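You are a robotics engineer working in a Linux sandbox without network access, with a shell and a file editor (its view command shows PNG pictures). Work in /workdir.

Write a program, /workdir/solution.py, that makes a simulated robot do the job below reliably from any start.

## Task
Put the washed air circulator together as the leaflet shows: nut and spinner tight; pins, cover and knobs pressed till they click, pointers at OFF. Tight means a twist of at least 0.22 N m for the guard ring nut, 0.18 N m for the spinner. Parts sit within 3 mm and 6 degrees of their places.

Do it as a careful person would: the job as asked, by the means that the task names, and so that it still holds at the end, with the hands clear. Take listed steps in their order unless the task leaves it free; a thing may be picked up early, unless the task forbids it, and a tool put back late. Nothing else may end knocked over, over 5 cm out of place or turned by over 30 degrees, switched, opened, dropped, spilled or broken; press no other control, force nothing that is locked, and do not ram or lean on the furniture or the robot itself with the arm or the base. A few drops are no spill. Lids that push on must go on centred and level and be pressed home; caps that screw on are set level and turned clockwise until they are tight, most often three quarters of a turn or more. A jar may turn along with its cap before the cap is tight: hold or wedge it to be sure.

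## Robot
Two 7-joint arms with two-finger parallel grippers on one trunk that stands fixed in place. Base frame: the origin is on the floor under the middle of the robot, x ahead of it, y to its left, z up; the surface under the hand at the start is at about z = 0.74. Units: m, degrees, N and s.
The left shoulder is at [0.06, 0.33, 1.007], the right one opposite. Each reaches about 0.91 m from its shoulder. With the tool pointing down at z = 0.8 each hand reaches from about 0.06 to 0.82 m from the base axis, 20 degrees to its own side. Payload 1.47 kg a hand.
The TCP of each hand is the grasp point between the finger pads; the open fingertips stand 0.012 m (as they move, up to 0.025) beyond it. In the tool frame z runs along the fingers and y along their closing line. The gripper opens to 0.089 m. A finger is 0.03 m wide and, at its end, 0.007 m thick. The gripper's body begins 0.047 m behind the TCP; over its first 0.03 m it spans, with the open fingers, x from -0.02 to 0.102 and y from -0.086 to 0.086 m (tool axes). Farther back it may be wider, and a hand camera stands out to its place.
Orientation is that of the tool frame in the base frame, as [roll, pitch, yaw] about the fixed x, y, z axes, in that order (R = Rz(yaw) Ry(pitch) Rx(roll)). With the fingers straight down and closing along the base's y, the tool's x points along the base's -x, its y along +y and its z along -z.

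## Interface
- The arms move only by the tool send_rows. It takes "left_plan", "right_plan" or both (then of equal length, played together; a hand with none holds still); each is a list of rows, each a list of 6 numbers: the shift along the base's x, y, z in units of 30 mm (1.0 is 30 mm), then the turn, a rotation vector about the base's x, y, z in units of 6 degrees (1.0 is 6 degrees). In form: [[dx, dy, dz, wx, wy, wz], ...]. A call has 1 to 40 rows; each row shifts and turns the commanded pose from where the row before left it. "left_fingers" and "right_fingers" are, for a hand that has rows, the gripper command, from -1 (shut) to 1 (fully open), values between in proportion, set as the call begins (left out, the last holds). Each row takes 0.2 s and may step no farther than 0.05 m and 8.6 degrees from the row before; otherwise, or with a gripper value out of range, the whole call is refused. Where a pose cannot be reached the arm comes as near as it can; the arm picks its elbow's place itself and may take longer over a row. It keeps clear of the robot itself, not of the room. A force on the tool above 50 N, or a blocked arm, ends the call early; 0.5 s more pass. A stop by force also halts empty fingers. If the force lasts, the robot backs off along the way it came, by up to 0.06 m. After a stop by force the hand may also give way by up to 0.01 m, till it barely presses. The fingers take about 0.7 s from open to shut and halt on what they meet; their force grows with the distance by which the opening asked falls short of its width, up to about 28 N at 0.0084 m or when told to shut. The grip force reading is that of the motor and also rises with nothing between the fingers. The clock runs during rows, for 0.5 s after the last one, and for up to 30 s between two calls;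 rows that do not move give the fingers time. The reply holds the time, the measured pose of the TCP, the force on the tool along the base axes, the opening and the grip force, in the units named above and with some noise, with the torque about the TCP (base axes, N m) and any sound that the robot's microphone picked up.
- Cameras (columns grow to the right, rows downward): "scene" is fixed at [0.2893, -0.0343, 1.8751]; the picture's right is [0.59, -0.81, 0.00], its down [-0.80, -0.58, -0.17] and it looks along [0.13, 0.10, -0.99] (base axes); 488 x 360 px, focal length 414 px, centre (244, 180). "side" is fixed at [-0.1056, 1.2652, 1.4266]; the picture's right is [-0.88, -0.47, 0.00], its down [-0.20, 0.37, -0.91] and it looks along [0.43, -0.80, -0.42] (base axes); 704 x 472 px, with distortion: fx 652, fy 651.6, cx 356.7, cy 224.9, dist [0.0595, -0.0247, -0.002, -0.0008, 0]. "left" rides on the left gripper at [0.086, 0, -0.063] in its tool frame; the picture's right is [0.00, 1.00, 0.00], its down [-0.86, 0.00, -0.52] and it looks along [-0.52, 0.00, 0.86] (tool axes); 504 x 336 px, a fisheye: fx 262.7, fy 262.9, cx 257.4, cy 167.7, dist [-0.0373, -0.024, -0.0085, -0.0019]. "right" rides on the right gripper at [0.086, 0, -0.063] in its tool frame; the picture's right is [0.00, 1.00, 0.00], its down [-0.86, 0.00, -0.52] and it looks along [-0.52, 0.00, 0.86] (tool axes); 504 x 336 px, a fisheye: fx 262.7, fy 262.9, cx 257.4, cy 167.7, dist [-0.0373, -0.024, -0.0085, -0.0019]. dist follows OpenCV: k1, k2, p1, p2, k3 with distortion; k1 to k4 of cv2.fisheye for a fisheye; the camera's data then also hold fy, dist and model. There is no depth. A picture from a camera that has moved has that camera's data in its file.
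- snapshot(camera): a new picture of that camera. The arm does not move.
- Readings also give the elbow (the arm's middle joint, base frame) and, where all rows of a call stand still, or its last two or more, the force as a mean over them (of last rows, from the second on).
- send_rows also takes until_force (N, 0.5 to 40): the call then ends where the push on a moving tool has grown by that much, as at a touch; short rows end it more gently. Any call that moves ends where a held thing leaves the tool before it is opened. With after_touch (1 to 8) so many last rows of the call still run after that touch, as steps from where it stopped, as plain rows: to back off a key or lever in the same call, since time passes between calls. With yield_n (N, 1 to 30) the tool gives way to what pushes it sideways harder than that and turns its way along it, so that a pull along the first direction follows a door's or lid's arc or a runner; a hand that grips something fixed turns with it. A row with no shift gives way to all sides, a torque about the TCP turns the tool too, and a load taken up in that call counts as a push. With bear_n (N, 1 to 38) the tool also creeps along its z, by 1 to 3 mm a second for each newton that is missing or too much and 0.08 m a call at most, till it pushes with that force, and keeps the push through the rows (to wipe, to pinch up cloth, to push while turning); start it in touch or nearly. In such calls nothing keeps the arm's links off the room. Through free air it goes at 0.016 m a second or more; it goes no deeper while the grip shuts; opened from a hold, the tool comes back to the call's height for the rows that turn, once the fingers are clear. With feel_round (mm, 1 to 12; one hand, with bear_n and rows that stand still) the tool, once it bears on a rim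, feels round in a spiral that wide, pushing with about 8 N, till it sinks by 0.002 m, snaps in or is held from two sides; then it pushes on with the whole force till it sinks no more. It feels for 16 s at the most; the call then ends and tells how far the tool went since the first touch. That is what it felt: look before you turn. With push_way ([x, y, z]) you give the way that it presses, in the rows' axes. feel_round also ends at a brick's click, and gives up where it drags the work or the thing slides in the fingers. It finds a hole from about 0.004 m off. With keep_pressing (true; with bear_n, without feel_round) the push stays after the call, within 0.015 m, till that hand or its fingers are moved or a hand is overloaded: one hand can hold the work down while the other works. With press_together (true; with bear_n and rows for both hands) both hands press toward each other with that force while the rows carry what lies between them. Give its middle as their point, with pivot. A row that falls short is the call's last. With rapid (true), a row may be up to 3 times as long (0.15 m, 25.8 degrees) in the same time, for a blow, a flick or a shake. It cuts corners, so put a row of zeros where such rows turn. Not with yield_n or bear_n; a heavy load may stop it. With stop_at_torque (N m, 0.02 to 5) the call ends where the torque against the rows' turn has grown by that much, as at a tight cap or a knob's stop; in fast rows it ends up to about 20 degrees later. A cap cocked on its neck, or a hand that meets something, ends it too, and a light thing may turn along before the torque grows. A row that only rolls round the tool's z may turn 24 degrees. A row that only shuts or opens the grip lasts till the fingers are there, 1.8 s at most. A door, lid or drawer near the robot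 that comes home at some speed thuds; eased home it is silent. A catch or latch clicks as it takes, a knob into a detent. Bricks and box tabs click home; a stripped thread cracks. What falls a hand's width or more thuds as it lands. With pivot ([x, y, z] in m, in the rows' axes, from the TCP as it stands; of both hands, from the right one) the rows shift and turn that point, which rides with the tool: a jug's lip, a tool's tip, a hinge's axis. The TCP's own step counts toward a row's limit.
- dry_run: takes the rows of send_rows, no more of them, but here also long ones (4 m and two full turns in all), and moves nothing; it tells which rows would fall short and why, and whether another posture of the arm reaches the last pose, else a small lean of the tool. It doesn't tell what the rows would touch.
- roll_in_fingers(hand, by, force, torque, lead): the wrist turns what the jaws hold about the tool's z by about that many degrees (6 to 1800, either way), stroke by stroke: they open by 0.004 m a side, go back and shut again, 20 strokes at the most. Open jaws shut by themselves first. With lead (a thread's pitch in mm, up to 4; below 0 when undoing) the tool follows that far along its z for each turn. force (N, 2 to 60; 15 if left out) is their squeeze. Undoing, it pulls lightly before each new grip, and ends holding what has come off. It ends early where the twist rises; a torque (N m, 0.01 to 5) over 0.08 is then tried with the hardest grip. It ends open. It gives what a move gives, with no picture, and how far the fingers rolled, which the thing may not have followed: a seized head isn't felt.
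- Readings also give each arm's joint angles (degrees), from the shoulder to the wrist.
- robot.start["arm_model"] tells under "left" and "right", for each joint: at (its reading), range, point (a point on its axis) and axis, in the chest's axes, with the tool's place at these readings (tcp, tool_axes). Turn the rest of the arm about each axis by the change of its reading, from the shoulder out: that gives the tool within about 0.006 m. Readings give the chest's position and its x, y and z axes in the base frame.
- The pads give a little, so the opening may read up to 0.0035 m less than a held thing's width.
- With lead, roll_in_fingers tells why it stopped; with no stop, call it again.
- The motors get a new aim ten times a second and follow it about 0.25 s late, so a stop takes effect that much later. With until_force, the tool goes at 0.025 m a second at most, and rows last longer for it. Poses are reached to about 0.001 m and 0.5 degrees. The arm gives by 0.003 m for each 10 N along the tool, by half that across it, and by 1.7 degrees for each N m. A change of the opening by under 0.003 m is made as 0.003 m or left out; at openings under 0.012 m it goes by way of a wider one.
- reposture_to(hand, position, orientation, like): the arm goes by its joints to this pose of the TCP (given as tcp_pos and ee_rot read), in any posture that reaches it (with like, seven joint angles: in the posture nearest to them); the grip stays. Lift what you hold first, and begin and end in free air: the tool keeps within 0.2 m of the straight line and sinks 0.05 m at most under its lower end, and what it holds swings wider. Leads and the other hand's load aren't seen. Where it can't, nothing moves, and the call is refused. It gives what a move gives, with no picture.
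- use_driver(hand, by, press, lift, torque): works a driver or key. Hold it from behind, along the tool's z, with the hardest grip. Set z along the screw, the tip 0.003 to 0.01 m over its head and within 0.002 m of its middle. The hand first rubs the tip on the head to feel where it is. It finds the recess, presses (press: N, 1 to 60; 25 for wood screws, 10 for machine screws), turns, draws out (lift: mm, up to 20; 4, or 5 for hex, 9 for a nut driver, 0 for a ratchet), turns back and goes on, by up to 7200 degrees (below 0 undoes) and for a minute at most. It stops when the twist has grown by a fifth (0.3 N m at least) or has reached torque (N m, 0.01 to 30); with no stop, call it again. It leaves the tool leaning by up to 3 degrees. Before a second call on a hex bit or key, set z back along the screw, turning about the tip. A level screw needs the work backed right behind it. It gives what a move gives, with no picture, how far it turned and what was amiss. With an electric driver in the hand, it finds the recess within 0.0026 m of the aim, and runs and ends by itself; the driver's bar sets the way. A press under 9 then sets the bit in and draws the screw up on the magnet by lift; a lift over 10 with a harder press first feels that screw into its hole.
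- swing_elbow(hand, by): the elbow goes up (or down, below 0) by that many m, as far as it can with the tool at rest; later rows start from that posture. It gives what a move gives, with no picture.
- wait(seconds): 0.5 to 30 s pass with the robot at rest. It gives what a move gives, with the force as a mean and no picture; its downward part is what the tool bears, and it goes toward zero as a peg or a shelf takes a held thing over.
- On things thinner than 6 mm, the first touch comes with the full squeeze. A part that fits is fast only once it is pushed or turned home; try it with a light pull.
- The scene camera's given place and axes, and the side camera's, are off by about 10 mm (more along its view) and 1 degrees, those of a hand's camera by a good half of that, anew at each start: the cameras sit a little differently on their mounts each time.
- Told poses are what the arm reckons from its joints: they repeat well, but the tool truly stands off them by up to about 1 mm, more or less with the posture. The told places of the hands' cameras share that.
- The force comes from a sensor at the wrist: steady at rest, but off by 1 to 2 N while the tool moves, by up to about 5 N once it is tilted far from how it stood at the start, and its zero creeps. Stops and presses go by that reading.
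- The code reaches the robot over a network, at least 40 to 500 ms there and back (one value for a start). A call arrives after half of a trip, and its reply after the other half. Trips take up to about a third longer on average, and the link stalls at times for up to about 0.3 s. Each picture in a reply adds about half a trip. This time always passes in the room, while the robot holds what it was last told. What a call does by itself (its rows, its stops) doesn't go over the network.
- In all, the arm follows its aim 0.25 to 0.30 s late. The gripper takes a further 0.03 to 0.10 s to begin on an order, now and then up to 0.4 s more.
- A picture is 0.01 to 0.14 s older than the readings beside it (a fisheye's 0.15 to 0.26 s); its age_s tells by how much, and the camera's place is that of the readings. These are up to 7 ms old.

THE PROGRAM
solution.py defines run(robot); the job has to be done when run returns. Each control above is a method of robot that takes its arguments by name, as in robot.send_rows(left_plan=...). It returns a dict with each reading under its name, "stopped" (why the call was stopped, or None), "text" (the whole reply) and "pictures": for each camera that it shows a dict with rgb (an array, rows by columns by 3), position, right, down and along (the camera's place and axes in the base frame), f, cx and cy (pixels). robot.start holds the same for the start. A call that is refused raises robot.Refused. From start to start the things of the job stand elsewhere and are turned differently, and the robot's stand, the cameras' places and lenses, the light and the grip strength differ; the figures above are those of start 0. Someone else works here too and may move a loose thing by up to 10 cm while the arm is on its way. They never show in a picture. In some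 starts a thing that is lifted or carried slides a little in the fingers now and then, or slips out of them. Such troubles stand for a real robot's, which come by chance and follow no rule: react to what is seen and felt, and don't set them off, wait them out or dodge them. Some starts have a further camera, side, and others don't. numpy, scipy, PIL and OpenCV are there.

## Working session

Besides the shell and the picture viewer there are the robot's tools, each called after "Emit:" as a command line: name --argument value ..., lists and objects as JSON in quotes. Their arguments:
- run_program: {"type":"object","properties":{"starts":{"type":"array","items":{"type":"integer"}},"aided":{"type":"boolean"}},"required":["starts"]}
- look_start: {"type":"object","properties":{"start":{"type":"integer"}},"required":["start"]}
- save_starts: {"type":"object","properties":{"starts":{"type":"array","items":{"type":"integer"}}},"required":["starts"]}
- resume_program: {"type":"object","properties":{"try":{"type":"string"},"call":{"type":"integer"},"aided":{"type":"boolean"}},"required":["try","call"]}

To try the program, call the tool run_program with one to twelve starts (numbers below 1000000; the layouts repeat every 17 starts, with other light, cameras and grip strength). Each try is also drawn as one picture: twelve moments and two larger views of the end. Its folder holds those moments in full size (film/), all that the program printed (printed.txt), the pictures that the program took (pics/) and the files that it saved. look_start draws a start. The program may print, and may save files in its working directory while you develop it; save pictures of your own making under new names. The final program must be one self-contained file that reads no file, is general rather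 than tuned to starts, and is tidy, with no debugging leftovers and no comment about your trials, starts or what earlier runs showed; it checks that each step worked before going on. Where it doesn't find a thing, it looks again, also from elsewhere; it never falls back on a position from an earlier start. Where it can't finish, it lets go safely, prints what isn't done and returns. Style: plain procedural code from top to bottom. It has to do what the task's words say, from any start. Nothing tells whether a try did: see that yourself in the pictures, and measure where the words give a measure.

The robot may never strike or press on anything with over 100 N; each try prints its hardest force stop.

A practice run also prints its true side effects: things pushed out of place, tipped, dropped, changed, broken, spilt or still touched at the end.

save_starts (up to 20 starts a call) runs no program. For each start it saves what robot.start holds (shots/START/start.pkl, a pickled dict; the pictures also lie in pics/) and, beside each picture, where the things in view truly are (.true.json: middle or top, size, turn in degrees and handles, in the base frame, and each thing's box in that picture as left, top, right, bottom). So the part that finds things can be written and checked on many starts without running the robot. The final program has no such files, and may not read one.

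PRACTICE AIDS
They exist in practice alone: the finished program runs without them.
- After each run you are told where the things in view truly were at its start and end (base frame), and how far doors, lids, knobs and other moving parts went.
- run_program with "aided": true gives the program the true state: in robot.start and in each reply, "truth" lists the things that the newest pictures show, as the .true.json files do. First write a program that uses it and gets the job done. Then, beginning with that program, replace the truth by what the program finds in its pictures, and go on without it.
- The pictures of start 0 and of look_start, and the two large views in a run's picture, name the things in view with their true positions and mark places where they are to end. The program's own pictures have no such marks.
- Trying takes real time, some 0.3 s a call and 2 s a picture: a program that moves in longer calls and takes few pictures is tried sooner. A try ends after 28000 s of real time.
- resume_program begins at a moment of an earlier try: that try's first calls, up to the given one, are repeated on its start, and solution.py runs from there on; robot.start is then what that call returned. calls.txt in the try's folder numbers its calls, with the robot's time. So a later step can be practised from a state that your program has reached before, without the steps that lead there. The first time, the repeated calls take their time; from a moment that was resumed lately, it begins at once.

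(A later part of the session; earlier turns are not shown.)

```bash
cd /workdir; cat src/d_move.py src/e_see.py
```

```text
# ---------------------------------------------------------------- moving

def note(reply):
    link['reply'] = reply
    link['clicks'] = link.get('clicks', 0) + ('snap' in str(reply.get('heard')))
    return reply


def reading(hand, what):
    return np.array(link['reply'][f'{hand}_{what}'], float)


def tool(hand):
    """The measured tool frame."""
    turn = Rotation.from_euler('xyz', reading(hand, 'ee_rot'), degrees=True).as_rotvec()
    return nudge(np.r_[reading(hand, 'tcp_pos'), turn])


def follow(hand, frames, **options):
    """Sends the hand through the frames, a row each. Returns why it was stopped, if it was."""
    for first in range(0, len(frames), 40):
        rows = []
        for frame in frames[first:first + 40]:
            turn = Rotation.from_matrix(frame[:3, :3] @ aim[hand][:3, :3].T).as_rotvec(degrees=True)
            rows.append(np.r_[(frame - aim[hand])[:3, 3] / 0.03, turn / 6].tolist())
            aim[hand] = frame
        reply = note(link['robot'].send_rows(**{hand + '_plan': rows}, **options))
        if reply['stopped'] or any('out of reach' in key for key in reply):
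            aim[hand] = tool(hand)
            return reply['stopped'] or 'out of reach'
    return None


def glide(hand, goal, step=0.02, turn=6, rest=0, **options):
    """Moves the tool to a frame in a straight line."""
    start = aim[hand]
    shift = (goal - start)[:3, 3]
    rotation = Rotation.from_matrix(goal[:3, :3] @ start[:3, :3].T).as_rotvec()
    count = int(max(length(shift) / step, np.degrees(length(rotation)) / turn)) + 1
    frames = []
    for share in np.arange(1, count + 1) / count:
        frames.append(nudge(np.r_[start[:3, 3] + share * shift, share * rotation]))
        frames[-1][:3, :3] = frames[-1][:3, :3] @ start[:3, :3]
    return follow(hand, frames + [goal] * rest, **options)


def fingers(hand, opening):
    follow(hand, [aim[hand]], **{hand + '_fingers': float(np.clip(2 * opening / WIDE - 1, -1, 1))})
    return float(reading(hand, 'opening'))


def route(hand, start, goal, height):
    """Three legs of poses from start to goal: up, round the shoulder at no less than the height, and down."""
    ends = np.array([start, goal])
    bearings = bearing(hand, ends)
    ends[:, 3] = wrap(ends[:, 3] - bearings)
    ends[:, 0], ends[:, 1] = length((ends[:, :3] - shoulder(hand))[:, :2]), bearings
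    corners = ends[[0, 0, 1, 1]]
    corners[1:3, 2] = np.maximum(corners[1:3, 2], height)
    legs = []
    for a, b in zip(corners, corners[1:]):
        out, swing, rise, turn, lean = b - a
        count = max(length([out, np.radians(swing) * max(a[0], b[0]), rise]) / 0.025, np.hypot(turn + swing, lean) / 6.5)
        leg = np.linspace(a, b, int(count) + 2)[1:]
        leg[:, 3] += leg[:, 1]
        leg[:, :2] = (shoulder(hand) + leg[:, :1] * toward(leg[:, 1]))[:, :2]
        legs.append(within_reach(hand, leg))
    return legs


def reposture(hand, frame):
    """Takes the tool to a frame by the arm's joints, so that the elbow ends up on top."""
    angles = Rotation.from_matrix(frame[:3, :3]).as_euler('xyz', degrees=True)
    reply = note(link['robot'].reposture_to(hand=hand, position=frame[:3, 3].tolist(), orientation=angles.tolist(),
                                            like=posture(hand, frame)[1].tolist()))
    aim[hand] = tool(hand)
    return reply['stopped']


def short_cut(hand, frame, least):
    """Whether the joints can run straight to a tool frame, with that much room round the hand and the elbow off the wall."""
    now, then = reading(hand, 'joint angles'), posture(hand, frame)[1]
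    joints = np.linspace(now, then, int(abs(then - now).max() / 5) + 3)
    gaps, frames = wall_gap(hand, joints), reckon(hand, joints)
    return (gaps.min() > min(gaps[0], gaps[-1], 0) - 0.002 and frames[:, 2, 3].min() > frames[[0, -1], 2, 3].min() - 0.04
            and room(hand, frames).min() > least)


def swing_over(hand, frames, least):
    """Takes the tool along frames by the joints, as the elbow wanders off in rows. Returns why it was stopped, if it was."""
    stop = None
    while len(frames) and not stop:
        count = next((count for count in range(len(frames), 1, -1) if short_cut(hand, frames[count - 1], least)), 1)
        try:
            stop = reposture(hand, frames[count - 1])
        except link['robot'].Refused:
            stop = follow(hand, frames[:count])
        frames = frames[count:]
    return stop


def travel(hand, goal):
    """Takes the hand and its load to a tool frame, about as low as clears everything on the way."""
    start, end = tool_pose(aim[hand]), tool_pose(goal)
    stretch = length((end - start)[:3]) / 0.05 + abs(wrap(end[3] - start[3])) / 30 + abs(end[4] - start[4]) / 10
    least = max(min(0.025, *(room(hand, np.array([aim[hand], goal])) - 0.002)), 0.02 * min(stretch, 1))
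    for height in np.arange(min(start[2], end[2]), 1.12, 0.01):
        up, across, down = (tool_frame(leg) for leg in route(hand, start, end, height))
        if room(hand, across).min() >= least + 0.008 * (stretch > 1):
            break
    if stretch > 1 or abs(reading(hand, 'joint angles')[2]) > 20:
        stop = (height > start[2] and follow(hand, up)) or swing_over(hand, across, least - 0.004) or follow(hand, [*down, down[-1]])
    else:
        stop = follow(hand, [*up, up[-1], *across, across[-1], *down, down[-1]])
    if stop:
        raise Setback(f'the {hand} arm was stopped on its way: {stop}')


def park(hand):
    """Takes the hand up and out to its own side."""
    spot = tool_frame(PARKED[hand])
    if length((aim[hand] - spot)[:3, 3]) > 0.01:
        travel(hand, spot)


def call_on(hand):
    """Makes room for a hand."""
    park(other(hand))
    link['hand'] = hand


# ---------------------------------------------------------------- cameras

def view_of(hand, picture):
    turn = Rotation.from_matrix(np.stack([picture['right'], picture['down'], picture['along']], 1))
    rgb = picture['rgb'].astype(np.float32)
    lit = rgb[rgb.min(-1) > 40]
    rgb /= np.median(lit / lit.mean(-1, keepdims=True), 0)
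    told = nudge(np.r_[picture['position'], turn.as_rotvec()])
    return dict(picture, rgb=rgb, hand=hand, told=told, tool=told @ inverse(CAMERA), opening=float(reading(hand, 'opening')))


def snap(hand):
    return view_of(hand, link['robot'].snapshot(camera=hand)['pictures'][hand])


def look(hand, point, distance, turn=0, lean=25):
    """A picture of a point from about that distance, turn from the arm's bearing and lean."""
    options = []
    for share in (1, 0.6, 0.2):
        for extra in (0, 0.03, 0.06, 0.1):
            for more in (0, -8, 8, -16, 16, -26, 26, -36, 36, -50):
                frame = tool_frame([0, 0, 0, bearing(hand, point) + share * turn, np.clip(lean + more, -25, 66)])
                options.append(upright(*(point - apply(frame @ CAMERA, (distance + extra) * UP))) @ frame)
    options = np.array(options)
    travel(hand, options[np.argmin(np.maximum(strain(hand, options), 0.85) + 10 * (room(hand, options, WIDE) < 0.02))])
    if reading(hand, 'opening') < WIDE - 0.005:
        fingers(hand, WIDE)
    return snap(hand)


def eye(view):
    return view['told'] @ nudge(mount[view['hand']])


def project(view, points):
    """Fisheye pixels of points that are given in the camera's frame."""
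    radius = length(points[..., :2]) + 1e-12
    angle = np.minimum(np.arctan2(radius, points[..., 2]), 1.25)
    bent = angle * np.polyval(np.r_[view['dist'][::-1], 1], angle ** 2)
    return points[..., :2] * (bent / radius)[..., None] * [view['f'], view['fy']] + [view['cx'], view['cy']]


def in_sight(view, points):
    """Which points lie in the picture and not behind the gripper."""
    pixels = project(view, apply(inverse(eye(view)), points))
    seen = (pixels > 5).all(-1) & (pixels < np.array(view['rgb'].shape[1::-1]) - 6).all(-1)
    seen &= length(pixels - [view['cx'], view['cy']]) < 0.92 * view['f']
    origin = (inverse(view['tool']) @ eye(view))[:3, 3]
    rays = apply(inverse(view['tool']), points) - origin + 1e-9
    tip, half = fingertip(view['opening']), view['opening'] / 2
    boxes = [((-0.016, half - 0.0008, -0.1), (0.016, half + 0.008, tip + 0.001)),
             ((-0.016, half, -0.1), (0.016, half + 0.016, tip - 0.006)),
             ((-0.018, half - 0.006, -0.1), (0.018, half + 0.03, tip - 0.034)),
             ((-0.03, 0, -0.1), (0.03, 0.08, -0.04))]
    for box in boxes:
        for mirror in ([1, 1, 1], [1, -1, 1]):
            ends = (np.multiply(box, mirror) - origin) / rays[..., None, :]
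            seen &= ends.min(-2).max(-1) > np.minimum(ends.max(-2).min(-1), 1)
    return seen


def sample(view, pixels):
    pixels = pixels.astype(np.float32)
    return cv2.remap(view['rgb'], pixels[..., 0], pixels[..., 1], cv2.INTER_CUBIC)


def colours(view, points):
    return sample(view, project(view, apply(inverse(eye(view)), points)))
```

```bash
cd /workdir; cat src/f_fit.py src/g_find.py src/h_survey.py
```

```text
# ---------------------------------------------------------------- shapes and how they are fitted to pictures

# Weights on red, green and blue that tell a part from what lies round it.
LIGHT, DARK, BLUE, ORANGE, RED = (0.33, 0.33, 0.33), (-0.33, -0.33, -0.33), (-1, 0, 1), (1, 0, -1), (1, -0.5, -0.5)
BLACK = (0.4, 0, -1.1)

# Cylinders (tint, middle, radius, bottom, top) show their outline and hide what is behind them.
POSTS = {
    'body': [(DARK, AXIS, 0.0155, 0.100, 0.118), (None, AXIS, 0.040, 0.05, 0.100), (None, AXIS, 0.005, 0.1, 0.161),
             (RED, PEG, 0.0017, 0.100, 0.107), (None, (0, 0.047), 0.015, 0.026, 0.09), (None, (0, -0.047), 0.015, 0.026, 0.09)],
    'knob': [(BLUE, AXIS, 0.0133, 0.001, 0.016)],
    'nut': [(BLACK, AXIS, 0.0252, 0.0005, 0.014)],
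    'spinner': [(ORANGE, AXIS, 0.0147, 0.001, 0.017)],
    'cover': [(BLUE, AXIS, 0.0207, 0.008, 0.0157), (BLUE, AXIS, 0.014, 0, 0.008)],
    'pin': [(ORANGE, AXIS, 0.0068, 0.013, 0.0262), (ORANGE, AXIS, 0.0025, 0.0008, 0.013)],
}
# Circles (tint inside, middle, radius, height, half): half is 1 for the near, -1 for the far one, 0 for both.
RIM = [(BLUE, AXIS, 0.0892, 0.0405, -1)] + [ring for lug in LUGS for ring in ((DARK, lug, 0.003, 0.040, 0), (BLUE, lug, 0.0095, 0.040, -1))]
RINGS = {
    'body': [(LIGHT, AXIS, 0.040, 0.100, -1)],
    'nut': [(DARK, AXIS, 0.0164, 0.014, -1), (LIGHT, AXIS, 0.025, 0.014, 1)],
    'socket': [(LIGHT, AXIS, 0.011, 0.016, 0), (DARK, AXIS, 0.0033, 0.016, 0)],
    'impeller': [(DARK, AXIS, 0.0037, 0.026, 0), (LIGHT, AXIS, 0.019, 0.026, 0)],
    'rear guard': [(BLUE, AXIS, 0.040, 0.003, 0), (ORANGE, AXIS, 0.0166, 0.0027, 0), (RED, PEG, 0.0053, 0.003, 0),
                   *RIM],
    'rim': RIM,
    'front guard': [(LIGHT, AXIS, 0.021, 0.054, 0), (DARK, AXIS, 0.0142, 0.0535, 0), (LIGHT, AXIS, 0.0893, 0.005, 1)]
    + [(DARK, lug, 0.003, 0.009, 0) for lug in LUGS] + [(LIGHT, lug, 0.0095, 0.009, -1) for lug in LUGS],
}
# Rounded boxes (tint, middle, half sizes, corner radius, height, half).
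PLATES = {'body': [(LIGHT, (-0.025, 0), (0.114, 0.084), 0.029, 0.025, -1)],
          'tray': [(LIGHT, AXIS, (0.155, 0.165), 0.015, 0.011, -1)],
          'pointer': [(LIGHT, (-0.0076, 0), (0.0055, 0.0013), 0.0013, 0.0174, 0)]}


def crosses(points, origin, post, reach):
    """Whether rays from the origin through the points meet a cylinder within `reach` times their length."""
    _, middle, radius, bottom, top = post
    rays, start = points - origin + 1e-9, origin[:2] - middle
    ends = (np.array([bottom + 2e-4, top - 2e-4]) - origin[2]) / rays[:, 2:]
    first, last = ends.min(1), np.minimum(ends.max(1), reach)
    nearest = np.clip(-(rays[:, :2] @ start) / (rays[:, :2] ** 2).sum(1), first, last)
    return (first < last) & (length(start + nearest[:, None] * rays[:, :2]) < radius - 2e-4)


def edges(shape, origin):
    """The edge points of a shape that show from the origin, with their tangents, outward normals and tints."""
    found = []

    def rim(tint, middle, radius, height, half, sizes=(0, 0)):
        normals = toward(np.linspace(0, 360, int(16 + radius * 700), endpoint=False) + 3)
        points = np.r_[middle, height] + radius * normals + np.sign(normals) * np.r_[sizes, 0]
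        for axis in np.flatnonzero(sizes[::-1]):
            for normal in (np.eye(3)[axis], -np.eye(3)[axis]):
                run = np.linspace(-1, 1, 14)[:, None] * np.eye(3)[1 - axis] * sizes[1 - axis]
                points = np.r_[points, np.r_[middle, height] + normal * (sizes[axis] + radius) + run]
                normals = np.r_[normals, normal + 0 * run]
        keep = half * ((origin - points) * normals).sum(1) >= 0
        found.append((points[keep], np.cross(UP, normals[keep]), normals[keep], tint))

    for ring in RINGS.get(shape, []):
        rim(*ring)
    for tint, middle, sizes, radius, height, half in PLATES.get(shape, []):
        rim(tint, middle, radius, height, half, np.subtract(sizes, radius))
    posts = POSTS.get(shape, [])
    for tint, middle, radius, bottom, top in (post for post in posts if post[0]):
        rim(tint, middle, radius, top, np.sign(top - origin[2]))
        rim(tint, middle, radius, bottom, np.sign(origin[2] - bottom))
        spread = np.degrees(np.arccos(min(radius / length(origin[:2] - middle), 1)))
        normals = toward(heading(origin[:2] - middle) + np.repeat([-spread, spread], 5))
        heights = np.tile(np.linspace(bottom, top, 7)[1:-1], 2)
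        found.append((np.r_[middle, 0] + radius * normals + heights[:, None] * UP, UP + 0 * normals, normals, tint))
    points, tangents, normals = (np.vstack([edge[i] for edge in found]) for i in range(3))
    tints = np.vstack([np.tile(edge[3], (len(edge[0]), 1)) for edge in found])
    keep = np.ones(len(points), bool)
    for post in posts:
        keep &= ~crosses(points, origin, post, 1 if shape in RINGS else 9)
    return points[keep], tangents[keep], normals[keep], tints[keep]


def match(view, name, frame, window):
    """Looks across each edge point for the picture's edge: points, their edges' pixels and normals, and how many were sought."""
    to_camera = inverse(eye(view)) @ frame
    points, tangents, normals, tints = edges(kind(name), inverse(to_camera)[:3, 3])
    pixels, ahead, outside = (project(view, apply(to_camera, points + 1e-4 * way)) for way in (0, tangents, normals))
    along = (ahead - pixels) / (length(ahead - pixels)[:, None] + 1e-12)
    across = along[:, ::-1] * [1, -1]
    across *= np.sign(((outside - pixels) * across).sum(1))[:, None]
    steps = np.arange(-window - 1, window + 1.1, 0.5)
    lines = pixels[:, None] + steps[:, None] * across[:, None]
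    profile = sum((sample(view, lines + k * along[:, None]) * tints[:, None]).sum(-1) for k in (-1, 0, 1)) / 3
    fall = profile[:, :-2] - profile[:, 2:]
    peak = np.argmax(fall[:, 1:-1] * np.exp(-0.5 * (steps[2:-2] / window) ** 2), 1)
    before, top, after = (fall[np.arange(len(peak)), peak + k] for k in range(3))
    offset = steps[peak + 2] + 0.5 * np.clip(0.5 * (before - after) / np.minimum(before - 2 * top + after, -1e-6), -1, 1)
    seen = in_sight(view, apply(frame, points))
    good = seen & (top > 3)
    return points[good], (pixels + offset[:, None] * across)[good], across[good], seen.sum()


FLAT, SLIDE = (0.02, 0.02, 0, 0, 0, 0.2), (0.02, 0.02, 0, 0, 0, 0)


def fit(name, frame, views, play=SLIDE, windows=(8, 5, 3, 2), about=None, calibrate=False):
    """Moves a thing's frame onto its edges in the views, within its play along and about the axes of `about`.

    With calibrate, the camera's mount is fitted too. Returns the frame and the share of its edges that agree.
    """
    hand, about = views[0]['hand'], frame if about is None else about
    local = inverse(about) @ frame
    play = np.r_[play, np.array([0.01] * 3 + [0.02] * 3) * calibrate]
    values = np.r_[np.zeros(6), mount[hand]]
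    free = play > 0

    def misfit(chosen):
        values[free] = chosen
        gaps = []
        for view, (points, pixels, across, _) in zip(views, matches):
            to_camera = inverse(view['told'] @ nudge(values[6:])) @ about @ nudge(values[:6]) @ local
            gaps.append(dot(project(view, apply(to_camera, points)) - pixels, across))
        return np.concatenate(gaps + [chosen / play[free]])

    for window in windows:
        matches = [match(view, name, about @ nudge(values[:6]) @ local, window) for view in views]
        result = least_squares(misfit, values[free], loss='cauchy', f_scale=max(0.35, window / 6), x_scale=play[free], max_nfev=10)
        gaps = misfit(result.x)[:-free.sum()]
        mount[hand] = values[6:].copy()
    return about @ nudge(values[:6]) @ local, (abs(gaps) < 0.8).sum() / max(sum(found[3] for found in matches), 12)


# ---------------------------------------------------------------- finding things in a picture

CYAN = (-1, 1, 0)
# Pairs of circles (tint, middle, height, inner radius, outer radius) between which a thing stands out.
MARKS = {
    'body': [(DARK, AXIS, 0.109, 0.008, 0.030)] * 2 + [(LIGHT, (x, y), 0.025, 0.018, 0.042) for x in (-0.11, 0.06) for y in (-0.055, 0.055)],
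    'tray': [(LIGHT, (x, y), 0.008, 0.014, 0.036) for x in (-0.13, 0.13) for y in (-0.14, 0.14)],
    'knob': [(BLUE, AXIS, 0.009, 0.010, 0.020)],
    'cover': [(BLUE, AXIS, 0.012, 0.018, 0.027)],
    'spinner': [(ORANGE, AXIS, 0.009, 0.012, 0.021)],
    'pin': [(ORANGE, AXIS, 0.007, 0.005, 0.013)],
    'nut': [(DARK, AXIS, 0.008, 0.020, 0.031), (DARK, AXIS, 0.008, 0.020, 0.004)],
    'impeller': [(CYAN, AXIS, 0.026, 0.013, 0.086), (CYAN, AXIS, 0.015, 0.06, 0.086), (LIGHT, AXIS, 0.026, 0.01, 0.001)],
    'rear guard': [(BLUE, AXIS, 0.003, 0.022, 0.011), (BLUE, AXIS, 0.038, 0.086, 0.1)],
    'front guard': [(LIGHT, AXIS, 0.054, 0.018, 0.008), (LIGHT, AXIS, 0.007, 0.086, 0.097)],
}
# What tells a thing's turn: (tint, radius, height, where it lies in the thing's frame).
POINTERS = {'knob': (LIGHT, 0.008, 0.0174, [180]), 'rear guard': (RED, 0.0315, 0.003, [180]),
            'front guard': (LIGHT, 0.104, 0.009, [180, -60, 60]), 'pin': (ORANGE, 0.015, 0.007, [180])}


def shade(view, points, tint):
    return np.log(np.maximum(colours(view, points), 0) + 8) @ np.array(tint, np.float32)


def spots(view, shape, around, reach, step=0.003):
    """Frames near `around` at which a thing stands out in the view, the likeliest first, with their scores."""
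    across = np.arange(-reach, reach + 1e-9, step)
    grid = np.stack(np.meshgrid(across, across, [0]), -1)[:, :, 0]
    ring = toward(np.arange(0, 360, 30.0))
    score = np.zeros(grid.shape[:2], np.float32)
    for tint, middle, height, inner, outer in MARKS[shape]:
        middles = apply(around, grid + np.r_[middle, height])
        within, without = (shade(view, (middles[:, :, None] + r * ring).reshape(len(grid), -1, 3), tint) for r in (inner, outer))
        if not sum(tint):
            without = np.maximum(without, 0)
        contrast = np.tanh((within - without) / 0.5).reshape(score.shape + (-1,)).mean(-1)
        score += contrast * in_sight(view, middles) / len(MARKS[shape])
    smooth = cv2.GaussianBlur(score, (0, 0), 0.7)
    peaks = (smooth == cv2.dilate(smooth, np.ones((5, 5)))) & (score > 0.15)
    order = np.argsort(-score[peaks])
    return [(around @ upright(*at), value) for at, value in zip(grid[peaks][order], score[peaks][order])]


def turned(view, shape, frame):
    """The frame, turned about its axis to where the thing's pointer is seen."""
    if shape not in POINTERS:
        return frame
    tint, radius, height, angles = POINTERS[shape]
    turns = np.arange(-180, 180.0) / len(angles)
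    points = apply(frame, radius * toward(turns[:, None] + angles) + height * UP)
    values, seen = shade(view, points, tint), in_sight(view, points)
    values = np.where(seen, values, np.median(values)).mean(1)
    weights = np.maximum(values - (values.max() + np.median(values)) / 2, 0) * (abs(wrap((turns - turns[values.argmax()]) * len(angles))) < 40)
    return frame @ upright(yaw=heading(weights @ toward(turns * len(angles))) / len(angles))


# ---------------------------------------------------------------- looking the table over

PARTS = ['rear guard', 'front guard', 'impeller', 'cover', 'spinner', 'knob 1', 'knob 2', 'nut', 'pin 1', 'pin 2', 'pin 3']
SIDE = {'left': 1, 'right': -1}
HEAD = 0.020 * UP


def on_body(x=0.0, y=0.0, z=0.0):
    return where['body'] @ upright(x, y, z)


def on_bench(x=0.0, y=0.0, z=0.0):
    return link['bench'] @ upright(x, y, z)


def half(frame):
    """The hand on whose half of the table a frame lies."""
    return HANDS[int(apply(inverse(link['bench']), frame[:3, 3])[1] < 0)]


def best_spot(shape, views, around, reach):
    """The frame at which a large thing fits best in any of the views, and the share of its edges that agree."""
    fits = [fit(shape, frame, [view], FLAT, (14, 9, 6, 4, 3, 2)) + (score,)
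            for view in views for frame, score in spots(view, shape, around, reach, 0.005)[:5]]
    return max(fits, key=lambda found: found[1] + found[2], default=(None, 0))[:2]


def find_body():
    """Finds the body from where the hands stand, or else from a few other places."""
    around = upright(0.6, 0.05, TABLE)
    views = [view_of(hand, link['robot'].start['pictures'][hand]) for hand in HANDS]
    for x, y in ((0.5, 0.15), (0.6, 0.3), (0.4, 0.0), (None, None)):
        frame, share = best_spot('body', views, around, 0.32)
        if share > 0.42:
            where['body'] = link['bench'] = frame
            return
        if x:
            reposture('left', tool_frame([x, y, 1.08, 0, 20]))
            views = [snap('left')]
    raise Setback('the body is not to be seen')


def calibrate(hand):
    """Looks at the body from all round, to learn where it stands and how the hand's camera is mounted."""
    call_on(hand)
    point = on_body(-0.03, 0, 0.06)[:3, 3]
    way = np.sign(reading(hand, 'joint angles')[6]) * SIDE[hand] or 1
    views = [look(hand, point, 0.23, way * turn, lean) for turn, lean in ((125, -5), (65, 25), (0, 45), (0, 10), (-65, 25), (-125, -5))]
    frame = best_spot('body', views[3:4], where['body'], 0.12)[0]
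    frame, share = fit('body', where['body'] if frame is None else frame, views, FLAT, (20, 14, 9, 6, 4, 3, 2, 2), calibrate=True)
    if share < 0.5:
        mount[hand] = np.zeros(6)
        raise Setback(f'the {hand} camera does not agree with the shape of the body')
    where['body'] = frame
    if length((frame - link['bench'])[:3, 3]) < 0.03:
        link['bench'] = frame


def lying(frame, tilt=0):
    """The frame of a pin whose head lies at the origin of an upright frame, with its stem along -x and raised by the tilt."""
    return frame @ nudge([0.007, 0, 0, 0, np.radians(90 + tilt), 0]) @ upright(-0.007, 0, -0.027)


def stands(frame):
    return frame[2, 2] > 0.8


def hidden(view, shape, frame):
    """Whether a part at this frame would be inside or behind a known thing, the leaflet or the wall."""
    middle = apply(frame, BULK[shape][0][1] * 0.75 * UP)
    way = eye(view)[:3, 3] - middle
    line = middle + np.arange(0, 0.3, 0.006)[:, None] * way / length(way)
    skip = [name for name in where if kind(name) in ('tray', 'socket')]
    return clearance(np.vstack([line, np.r_[middle[:2], TRAY_FLOOR + 0.002]]), skip).min() < 0.001


def refit(name, frame, views, windows=(6, 4, 3, 2)):
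    """Fits a thing that rests on the table or a tray."""
    if 'guard' in name:
        return max((fit(name, frame @ upright(yaw=yaw), views, FLAT, windows) for yaw in (0, 4, -4, 8, -8, 12, -12)), key=lambda found: found[1])
    if stands(frame):
        return fit(name, frame, views, SLIDE, windows)
    return fit(name, frame, views, (0.01, 0.01, 0, 0, 0, 0.3), windows, upright(*apply(frame, HEAD)))


def read_pointer(frame, view):
    """A knob's frame from its white pointer, and the share of the pointer's edges that agree."""
    return fit('pointer', turned(view, 'knob', frame), [view], (0.004, 0.004, 0, 0, 0, 0.3), (5, 3, 2, 2))


def sightings(shape, views, around):
    """Where loose things of a shape show in the views, the surest first."""
    found = []
    for view in views:
        spotted = [frame for frame, score in spots(view, shape, around, 0.24) if score > 0.45 and apply(inverse(link['bench']), frame[:3, 3])[0] > -0.22]
        for frame in [frame for frame in spotted[:40] if not hidden(view, shape, frame)][:6]:
            ray = frame[:3, 3] - eye(view)[:3, 3]
            frame = turned(view, shape, upright(*(ray * (floor(frame[:3, 3]) - frame[2, 3]) / ray[2])) @ frame)
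            found.append(refit(shape, lying(frame) if shape == 'pin' else frame, [view]) + (view,))
        if shape == 'pin':
            found += [refit(shape, raised(frame, 0.003), [view], (2, 2)) + (view,) for name, frame in where.items() if kind(name) == 'socket']
    return sorted((sighting for sighting in found if sighting[1] > 0.45), key=lambda sighting: -sighting[1])


def survey(hand, variant=0):
    """Looks over the hand's half of the table and notes where the loose parts lie."""
    call_on(hand)
    side, turn = SIDE[hand], (0, 35, -35)[variant % 3]
    points = [on_bench(-0.07, side * y, 0.01)[:3, 3] for y in ((0.30,) if hand == 'left' and not variant else (0.17, 0.36))]
    views = [look(hand, point, 0.30, turn, 25) for point in points]
    around, tray = on_bench(-0.02, side * 0.25), f'tray {HANDS.index(hand)}'
    frame, share = best_spot('tray', views, around, 0.12)
    if share > 0.4:
        where[tray] = fit('tray', frame, views, FLAT, (3, 2))[0]
        for number, at in enumerate(SOCKETS if hand == 'right' else []):
            where[f'socket {number}'] = where[tray] @ upright(*at, 0.004)
    for name in set(PARTS) - fixed:
        if name in where and half(where[name]) == hand:
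            del where[name]
    for shape in dict.fromkeys(map(kind, PARTS)):
        names = [name for name in PARTS if kind(name) == shape and name not in where]
        for frame, _, view in sightings(shape, views, raised(around, 0.004)) if names else []:
            if names and not hidden(view, shape, frame):
                where[names.pop(0)] = frame


def find(name):
    """Surveys the table until the part shows, unless it sits on the body."""
    if name in fixed:
        return
    hand = half(where[name]) if name in where else 'right'
    for variant in range(6):
        survey(hand, variant // 2)
        if name in where:
            return
        hand = other(hand)
    raise Setback(f'the {kind(name)} is not to be seen')


def two_views(hand, height):
    """Pictures of the assembly from two sides."""
    call_on(hand)
    point = on_body(-0.01, 0, height)[:3, 3]
    way = np.sign(reading(hand, 'joint angles')[6]) * -SIDE[hand] or 1
    return [look(hand, point, 0.22, way * turn, 45) for turn in (45, -45)]


def locate(hand):
    """Learns anew where the assembly stands, as this arm and its camera reckon it."""
    name = next(name for name in ('front guard', 'rear guard', 'body') if name in fixed)
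    views, old = two_views(hand, 0.06 if name == 'body' else 0.13), where[name]
    places = [old] + [frame for frame, _ in spots(views[0], name, old, 0.11, 0.005)[:2]]
    frame, share = old, 0
    for guess in [place @ upright(yaw=yaw) for place in places for yaw in (0, -6, 6, -12, 12, -18, -24)]:
        if share < 0.55:
            found = fit(name.replace('rear guard', 'rim'), guess, views, (0.02, 0.02, 0.002, 0, 0, 0.2), (12, 8, 5, 3, 2))
            frame, share = found if found[1] > share else (frame, share)
    if share < 0.55 - 0.05 * sum(kind(part) == 'pin' for part in fixed):
        raise Setback(f'the {name} is not where it was')
    change = raised(frame, (old - frame)[2, 3]) @ inverse(old)
    for part in fixed:
        where[part] = change @ where[part]
```

```bash
cd /workdir; cat src/i_handle.py
```

```text
# ---------------------------------------------------------------- choosing how to take a part

# A part's width in the jaws, their gap on the way down, and how high over its foot their tips end.
GRIPS = {'knob': (0.0268, 0.040, 0.005), 'nut': (0.049, 0.062, 0.002), 'spinner': (0.029, 0.042, 0.004),
         'impeller': (0.038, 0.050, 0.0165), 'cover': (0.042, 0.055, 0.0085), 'pin': (0.014, 0.022, 0.017),
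         'rear guard': (0.0075, 0.022, 0.032), 'front guard': (0.0412, 0.056, 0.044)}


def tips_at(point, side, lean, width, offset):
    """The tool frame with the lowest edge of the fingertips at the point's height, and their `offset` along x over it."""
    frame = tool_frame([0, 0, 0, side, lean])
    tips = apply(frame, [(x, 0, fingertip(width)) for x in (offset, -0.015, 0.015)])
    return upright(*(point - np.r_[tips[0, :2], tips[1:, 2].min()])) @ frame


def upright_grips(shape):
    """Tool frames, in a standing part's frame, that take it from above."""
    width, _, low = GRIPS[shape]
    if shape == 'rear guard':
        return np.array([tips_at(0.086 * toward(at) + low * UP, at + turn, 0, width, 0)
                         for at in (135, 120, 150, 105, 225, 240, 210, 255) for turn in (-90, 90)])
    ways = [(low, lean, max(-lean / 2000, -0.012)) for lean in (0, 8, 16, 24, 32, 40)]
    if shape == 'pin':
        ways = [(low - 0.001, lean, min(-0.012, -lean / 3200)) for lean in range(0, 65, 8)]
        ways += [(low - lean / 2200, lean, 0.011) for lean in (0, 8, 16)]
    return np.array([tips_at(height * UP, side, lean, width, offset) for side in range(0, 360, 15) for height, lean, offset in ways])


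def crowding(frames, width, gap, skip, step=0.005):
    """How closely the hand comes to things as it shuts in each tool frame; from 1 on it is too close."""
    points = np.vstack([hand_points(gap, step), finger_points(width, step)])
    return np.maximum(0.005 - clearance(apply(frames, points), skip, True).min(-1), 0) / 0.005


def burden(*costs):
    return sum(np.where(cost > 1, 5 * cost, cost ** 2) for cost in costs)


def choose(name, grips, seats, hands=HANDS):
    """The cost, hand, grip and seat that are easiest both where the part lies and where it goes."""
    best, (width, gap, _) = (40, None, None, None), GRIPS[kind(name)]
    crowded = crowding(where[name] @ grips, width, gap, [name])
    leans = abs(tool_pose(where[name] @ grips)[:, 4])
    for hand in hands:
        costs = burden(strain(hand, where[name] @ grips), crowded) + leans / 60
        for number in np.argsort(costs, kind='stable'):
            if costs[number] >= best[0]:
                break
            ends = costs[number] + burden(strain(hand, seats @ grips[number]))
            hopeful = np.argsort(ends, kind='stable')[:8]
            if ends[hopeful[0]] < best[0]:
                totals = ends[hopeful] + burden(crowding(seats[hopeful] @ grips[number], width, gap, [name]))
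                if totals.min() < best[0]:
                    best = totals.min(), hand, grips[number], seats[hopeful[totals.argmin()]]
    return best


def all_round(seat):
    return np.array([seat @ upright(yaw=yaw) for yaw in range(0, 360, 15)])


# ---------------------------------------------------------------- working by touch

STIFFNESS = 2500


def settle(hand, frame):
    """Brings the tool to a frame in free air and takes the force there as its zero."""
    aim[hand], link['idle'] = tool(hand), reading(hand, 'wrist_force')
    if glide(hand, frame, step=0.01, turn=4, rest=2, until_force=6) or length(push(hand)) > 4:
        raise Setback(f'the {hand} hand met something')
    link['idle'] = reading(hand, 'wrist_force')


def push(hand):
    return reading(hand, 'wrist_force') - link['idle']


def bear_down(hand, goal, limit=3.5, step=0.002):
    """Steps the tool down to a frame, giving way sideways, until it bears with the limit or something clicks.

    Returns how far above the frame it is.
    """
    clicks = link['clicks']
    for _ in range(60):
        off, force = (tool(hand) - goal)[:3, 3], push(hand)
        if off[2] < 0.0004 or force[2] > limit or link['clicks'] > clicks:
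            break
        touching = length(force) > 1.5
        sideways = force[:2] / STIFFNESS if touching else -0.6 * off[:2]
        down = min(step, (limit + 2.5 - force[2]) / STIFFNESS if touching else off[2])
        if follow(hand, [upright(*sideways, -down) @ aim[hand]] * 2):
            raise Setback(f'the {hand} hand was stopped: {link["reply"]["stopped"]}')
    return (tool(hand) - goal)[2, 3]


def lift(hand, height):
    if glide(hand, raised(aim[hand], height), step=0.006):
        raise Setback(f'the {hand} hand was stopped as it rose: {link["reply"]["stopped"]}')


def load(hand):
    """The frame of the part in the hand."""
    return tool(hand) @ held[hand][1]


def holds(hand):
    return hand in held and reading(hand, 'opening') > 0.35 * GRIPS[kind(held[hand][0])][0]


def regard(hand, resting=False):
    """Looks how the part sits in the fingers: where it rests it can only have been shifted, later it can slide down."""
    name, frame, view = held[hand][0], load(hand), snap(hand)
    about = frame @ upright(yaw=heading((inverse(frame) @ tool(hand))[:3, 1]) - 90)
    about[:3, 3] = apply(tool(hand), 0.02 * UP)
    play = (0.004, 0.002, 0, 0, 0, 0) if resting else (0, 0.0015, 0.01, 0, 0, 0)
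    if resting and not stands(frame):
        play = (0, 0.002, 0.004, 0.2, 0, 0)
    if 'guard' in name:
        play = (0.004, 0.002, 0.004, 0.03, 0.03, 0.05)
    shape = kind(name).replace('knob', 'pointer')
    if shape == 'pointer' and resting:
        frame, share = read_pointer(frame, view)
    else:
        frame, share = max((fit(shape, raised(frame, -slide), [view], play, (7, 4, 3, 2), about) for slide in (0, 0.004, 0.008)[:1 if resting else 3]),
                           key=lambda found: found[1])
    if not holds(hand):
        raise Setback(f'the {kind(name)} has left the fingers')
    sight = (frame - eye(view))[:3, 3]
    slid = (load(hand) - frame)[2, 3] * length(sight[:2]) / length(sight) > 0.0005
    if share > 0.25 and (resting or slid or 'guard' in name):
        held[hand] = name, inverse(tool(hand)) @ frame


def grasp(hand, name, frame, width, slack=0.003, step=0.004):
    """Lets the open fingers down round a part, to a tool frame, and shuts them."""
    settle(hand, raised(frame, 0.022))
    if bear_down(hand, frame, 3, step) > slack:
        raise Setback(f'the fingers met something beside the {kind(name)}')
    if abs(fingers(hand, 0) - width) > 0.003:
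        raise Setback(f'the fingers did not close on the {kind(name)}')
    held[hand] = name, inverse(tool(hand)) @ where[name]


def hover(hand, name, grip, gap):
    """Brings the open hand over a part and looks whether that is still there."""
    call_on(hand)
    fingers(hand, gap)
    travel(hand, raised(where[name] @ grip, 0.045))
    view = snap(hand)
    frame, share = refit(name, where[name], [view], (10, 6, 4, 3, 2))
    if kind(name) == 'knob':
        frame, share = read_pointer(frame if share > 0.45 else where[name], view)
    if share < 0.35 or length((frame - where[name])[:3, 3]) > 0.008:
        raise Setback(f'the {kind(name)} is not where it was')
    where[name] = frame


def pick(hand, name, grip):
    width, gap, _ = GRIPS[kind(name)]
    hover(hand, name, grip, gap)
    grasp(hand, name, where[name] @ grip, width)
    regard(hand, resting=True)
    lift(hand, 0.03)


def caught(hand):
    """Whether the held part, eased off what it rests on, is stopped both ways sideways, as in a hole."""
    middle, places = raised(tool(hand), 0.001), []
    for way in (-1, 1, 0):
        follow(hand, [middle @ upright(y=0.002 * way)] * 3)
        places.append(tool(hand)[:3, 3])
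    return length(places[0] - places[1]) < 0.002


# Where to try, one after the other, till a part finds its hole.
PROBES = [upright(*radius * toward(angle)) for radius, count in ((0, 1), (0.0012, 6), (0.0024, 12))
          for angle in np.arange(count) * 360 / count + radius * 25000]


def probe(hand, seat, limit):
    """Eases the held part off what it rests on, moves it over a seat and lets it down. Returns how far it sank."""
    goal, level = raised(seat, -0.002) @ inverse(held[hand][1]), tool(hand)[2, 3]
    for frame in (aim[hand], goal):
        if glide(hand, raised(frame, level + 0.001 - frame[2, 3]), rest=1):
            raise Setback(f'the {hand} hand was stopped: {link["reply"]["stopped"]}')
    bear_down(hand, goal, limit, 0.0025)
    return level - tool(hand)[2, 3]


def insert(hand, seat, depth, slack=0.002):
    """Lets the held part down onto a seat that it enters by `depth`, trying round about if it catches."""
    name = held[hand][0]
    travel(hand, raised(seat, depth + 0.012) @ inverse(held[hand][1]))
    regard(hand)
    settle(hand, raised(seat, depth + 0.003) @ inverse(held[hand][1]))
    for number, shift in enumerate(PROBES):
        dropped = probe(hand, shift @ seat, 3.5) > 0.7 * depth and number > 0
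        if (load(hand) - seat)[2, 3] > slack and (number == 0 or 'guard' in name):
            regard(hand)
        proud = (load(hand) - seat)[2, 3]
        if proud <= slack:
            return
        if proud < 0.009 and 'guard' not in name and (dropped or (number % 6 == 0 and caught(hand))):
            bear_down(hand, raised(tool(hand), -0.003))
            held[hand] = name, inverse(tool(hand)) @ raised(load(hand), (seat - load(hand))[2, 3])
            return
    raise Setback(f'the {kind(name)} did not go into its place')


def let_go(hand, place=None):
    """Takes the load off the part, notes its place, opens the fingers a little and draws them up."""
    name = held[hand][0]
    follow(hand, [upright(*(tool(hand) - aim[hand])[:3, 3]) @ aim[hand]] * 2)
    where[name] = load(hand) if place is None else place
    del held[hand]
    fingers(hand, reading(hand, 'opening') + 0.008)
    lift(hand, 0.03)


def press(name):
    """Looks that a part sits on its place and presses straight down on it with the shut fingertips until it clicks."""
    top = BULK[kind(name)][0][1] * UP
    ways = [(0, 0), (0, 0.011), (0, -0.011)] + [(lean, -0.0145) for lean in (8, 16, 24, 32, 40)]
    options = np.array([tips_at(apply(where[name], top), side, lean, 0, offset) for lean, offset in ways for side in range(0, 360, 15)])
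    crowded = burden(crowding(options, 0, 0, [name])) + abs(tool_pose(options)[:, 4]) / 40
    costs = np.array([burden(strain(hand, options)) + crowded for hand in HANDS])
    hand, frame = HANDS[costs.min(1).argmin()], options[costs.min(0).argmin()]
    call_on(hand)
    seen, share = fit(name, where[name], [look(hand, apply(where[name], top), 0.16, 0, 36)])
    if share < 0.3:
        forget(name)
        raise Setback(f'the {kind(name)} is not on its place')
    frame = upright(*(seen - where[name])[:3, 3]) @ frame
    fingers(hand, 0)
    travel(hand, raised(frame, 0.02))
    settle(hand, raised(frame, 0.008))
    start, clicks = aim[hand], link['clicks']
    if bear_down(hand, raised(frame, -0.01), 26, 0.003) > 0.001 and link['clicks'] == clicks:
        follow(hand, [aim[hand]] * 15, bear_n=38, push_way=[0, 0, -1])
    glide(hand, raised(start, 0.015), step=0.008)
    if link['clicks'] == clicks:
        raise Setback(f'the {kind(name)} did not click')
    fast.add(name)


def screwed(frame, point, pitch, first, last, step):
    """Tool frames that follow a thread clockwise about an upright axis through the point, from one angle to another."""
    angles = np.linspace(first, last, int(abs(last - first) / step) + 2)
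    return [upright(*point, -angle) @ upright(*-point) @ raised(frame, -pitch * angle / 360) for angle in angles]


def wrench(hand, point, pitch, torque, idle):
    """Turns on in small steps and tells whether the twist has come to lie well over the torque."""
    twists = []
    while len(twists) < 20 and (len(twists) < 3 or max(twists[-2:]) > 0.08):
        follow(hand, screwed(aim[hand], point, pitch, 0, 1.2, 2)[1:] * 2)
        twists.append(reading(hand, 'torque')[2] - idle)
        if twists[-1] > 1.85 * torque or sum(twist > 1.3 * torque for twist in twists) > 3:
            return True
    return False


def tighten(name, pitch, low, torque):
    """Turns a part down its six turns of thread, stroke by stroke and the last one slowly, until it is tight."""
    hand, (width, gap, _) = 'left', GRIPS[name]
    locate(hand)
    point = on_body(z=low)[:3, 3]
    for lean, swing in ((0, 264), (5, 140), (8, 120), (12, 100), (16, 90), (22, 80)):
        start = tips_at(point, bearing(hand, point) + swing / 2, lean, width, -0.0005 * lean)
        if strain(hand, np.array(screwed(start, point, pitch, 0, swing, 10))).max() < 0.95:
            break
    step = 8 if lean else 12
    fingers(hand, gap)
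    travel(hand, raised(start, 0.03))
    settle(hand, raised(start, 0.02))
    if bear_down(hand, start, 4, 0.004) > 0.002:
        raise Setback(f'the fingers met something beside the {name}')
    while turns[name] < 3600:
        idle = reading(hand, 'torque')[2]
        if abs(fingers(hand, 0) - width) > 0.003:
            if not turns[name]:
                forget(name)
            raise Setback(f'the fingers did not close on the {name}')
        quick = np.clip(2040 - turns[name], 0, swing)
        stroke = screwed(start, point, pitch, 0, quick, step)[1:] + screwed(start, point, pitch, quick, swing, 2.5)[1:]
        tight = follow(hand, stroke, stop_at_torque=0.12) and wrench(hand, point, pitch, torque, idle)
        fingers(hand, gap)
        done = (tool_pose(start)[3] - tool_pose(tool(hand))[3] + 20) % 360 - 20
        turns[name] += done
        if tight and turns[name] < 1500:
            raise Setback(f'the {name} binds before it is down')
        if tight:
            fast.add(name)
            return lift(hand, 0.03)
        follow(hand, screwed(start, point, pitch, done, 0, step) + [start])
    del turns[name]
    raise Setback(f'the {name} does not get tight')
```

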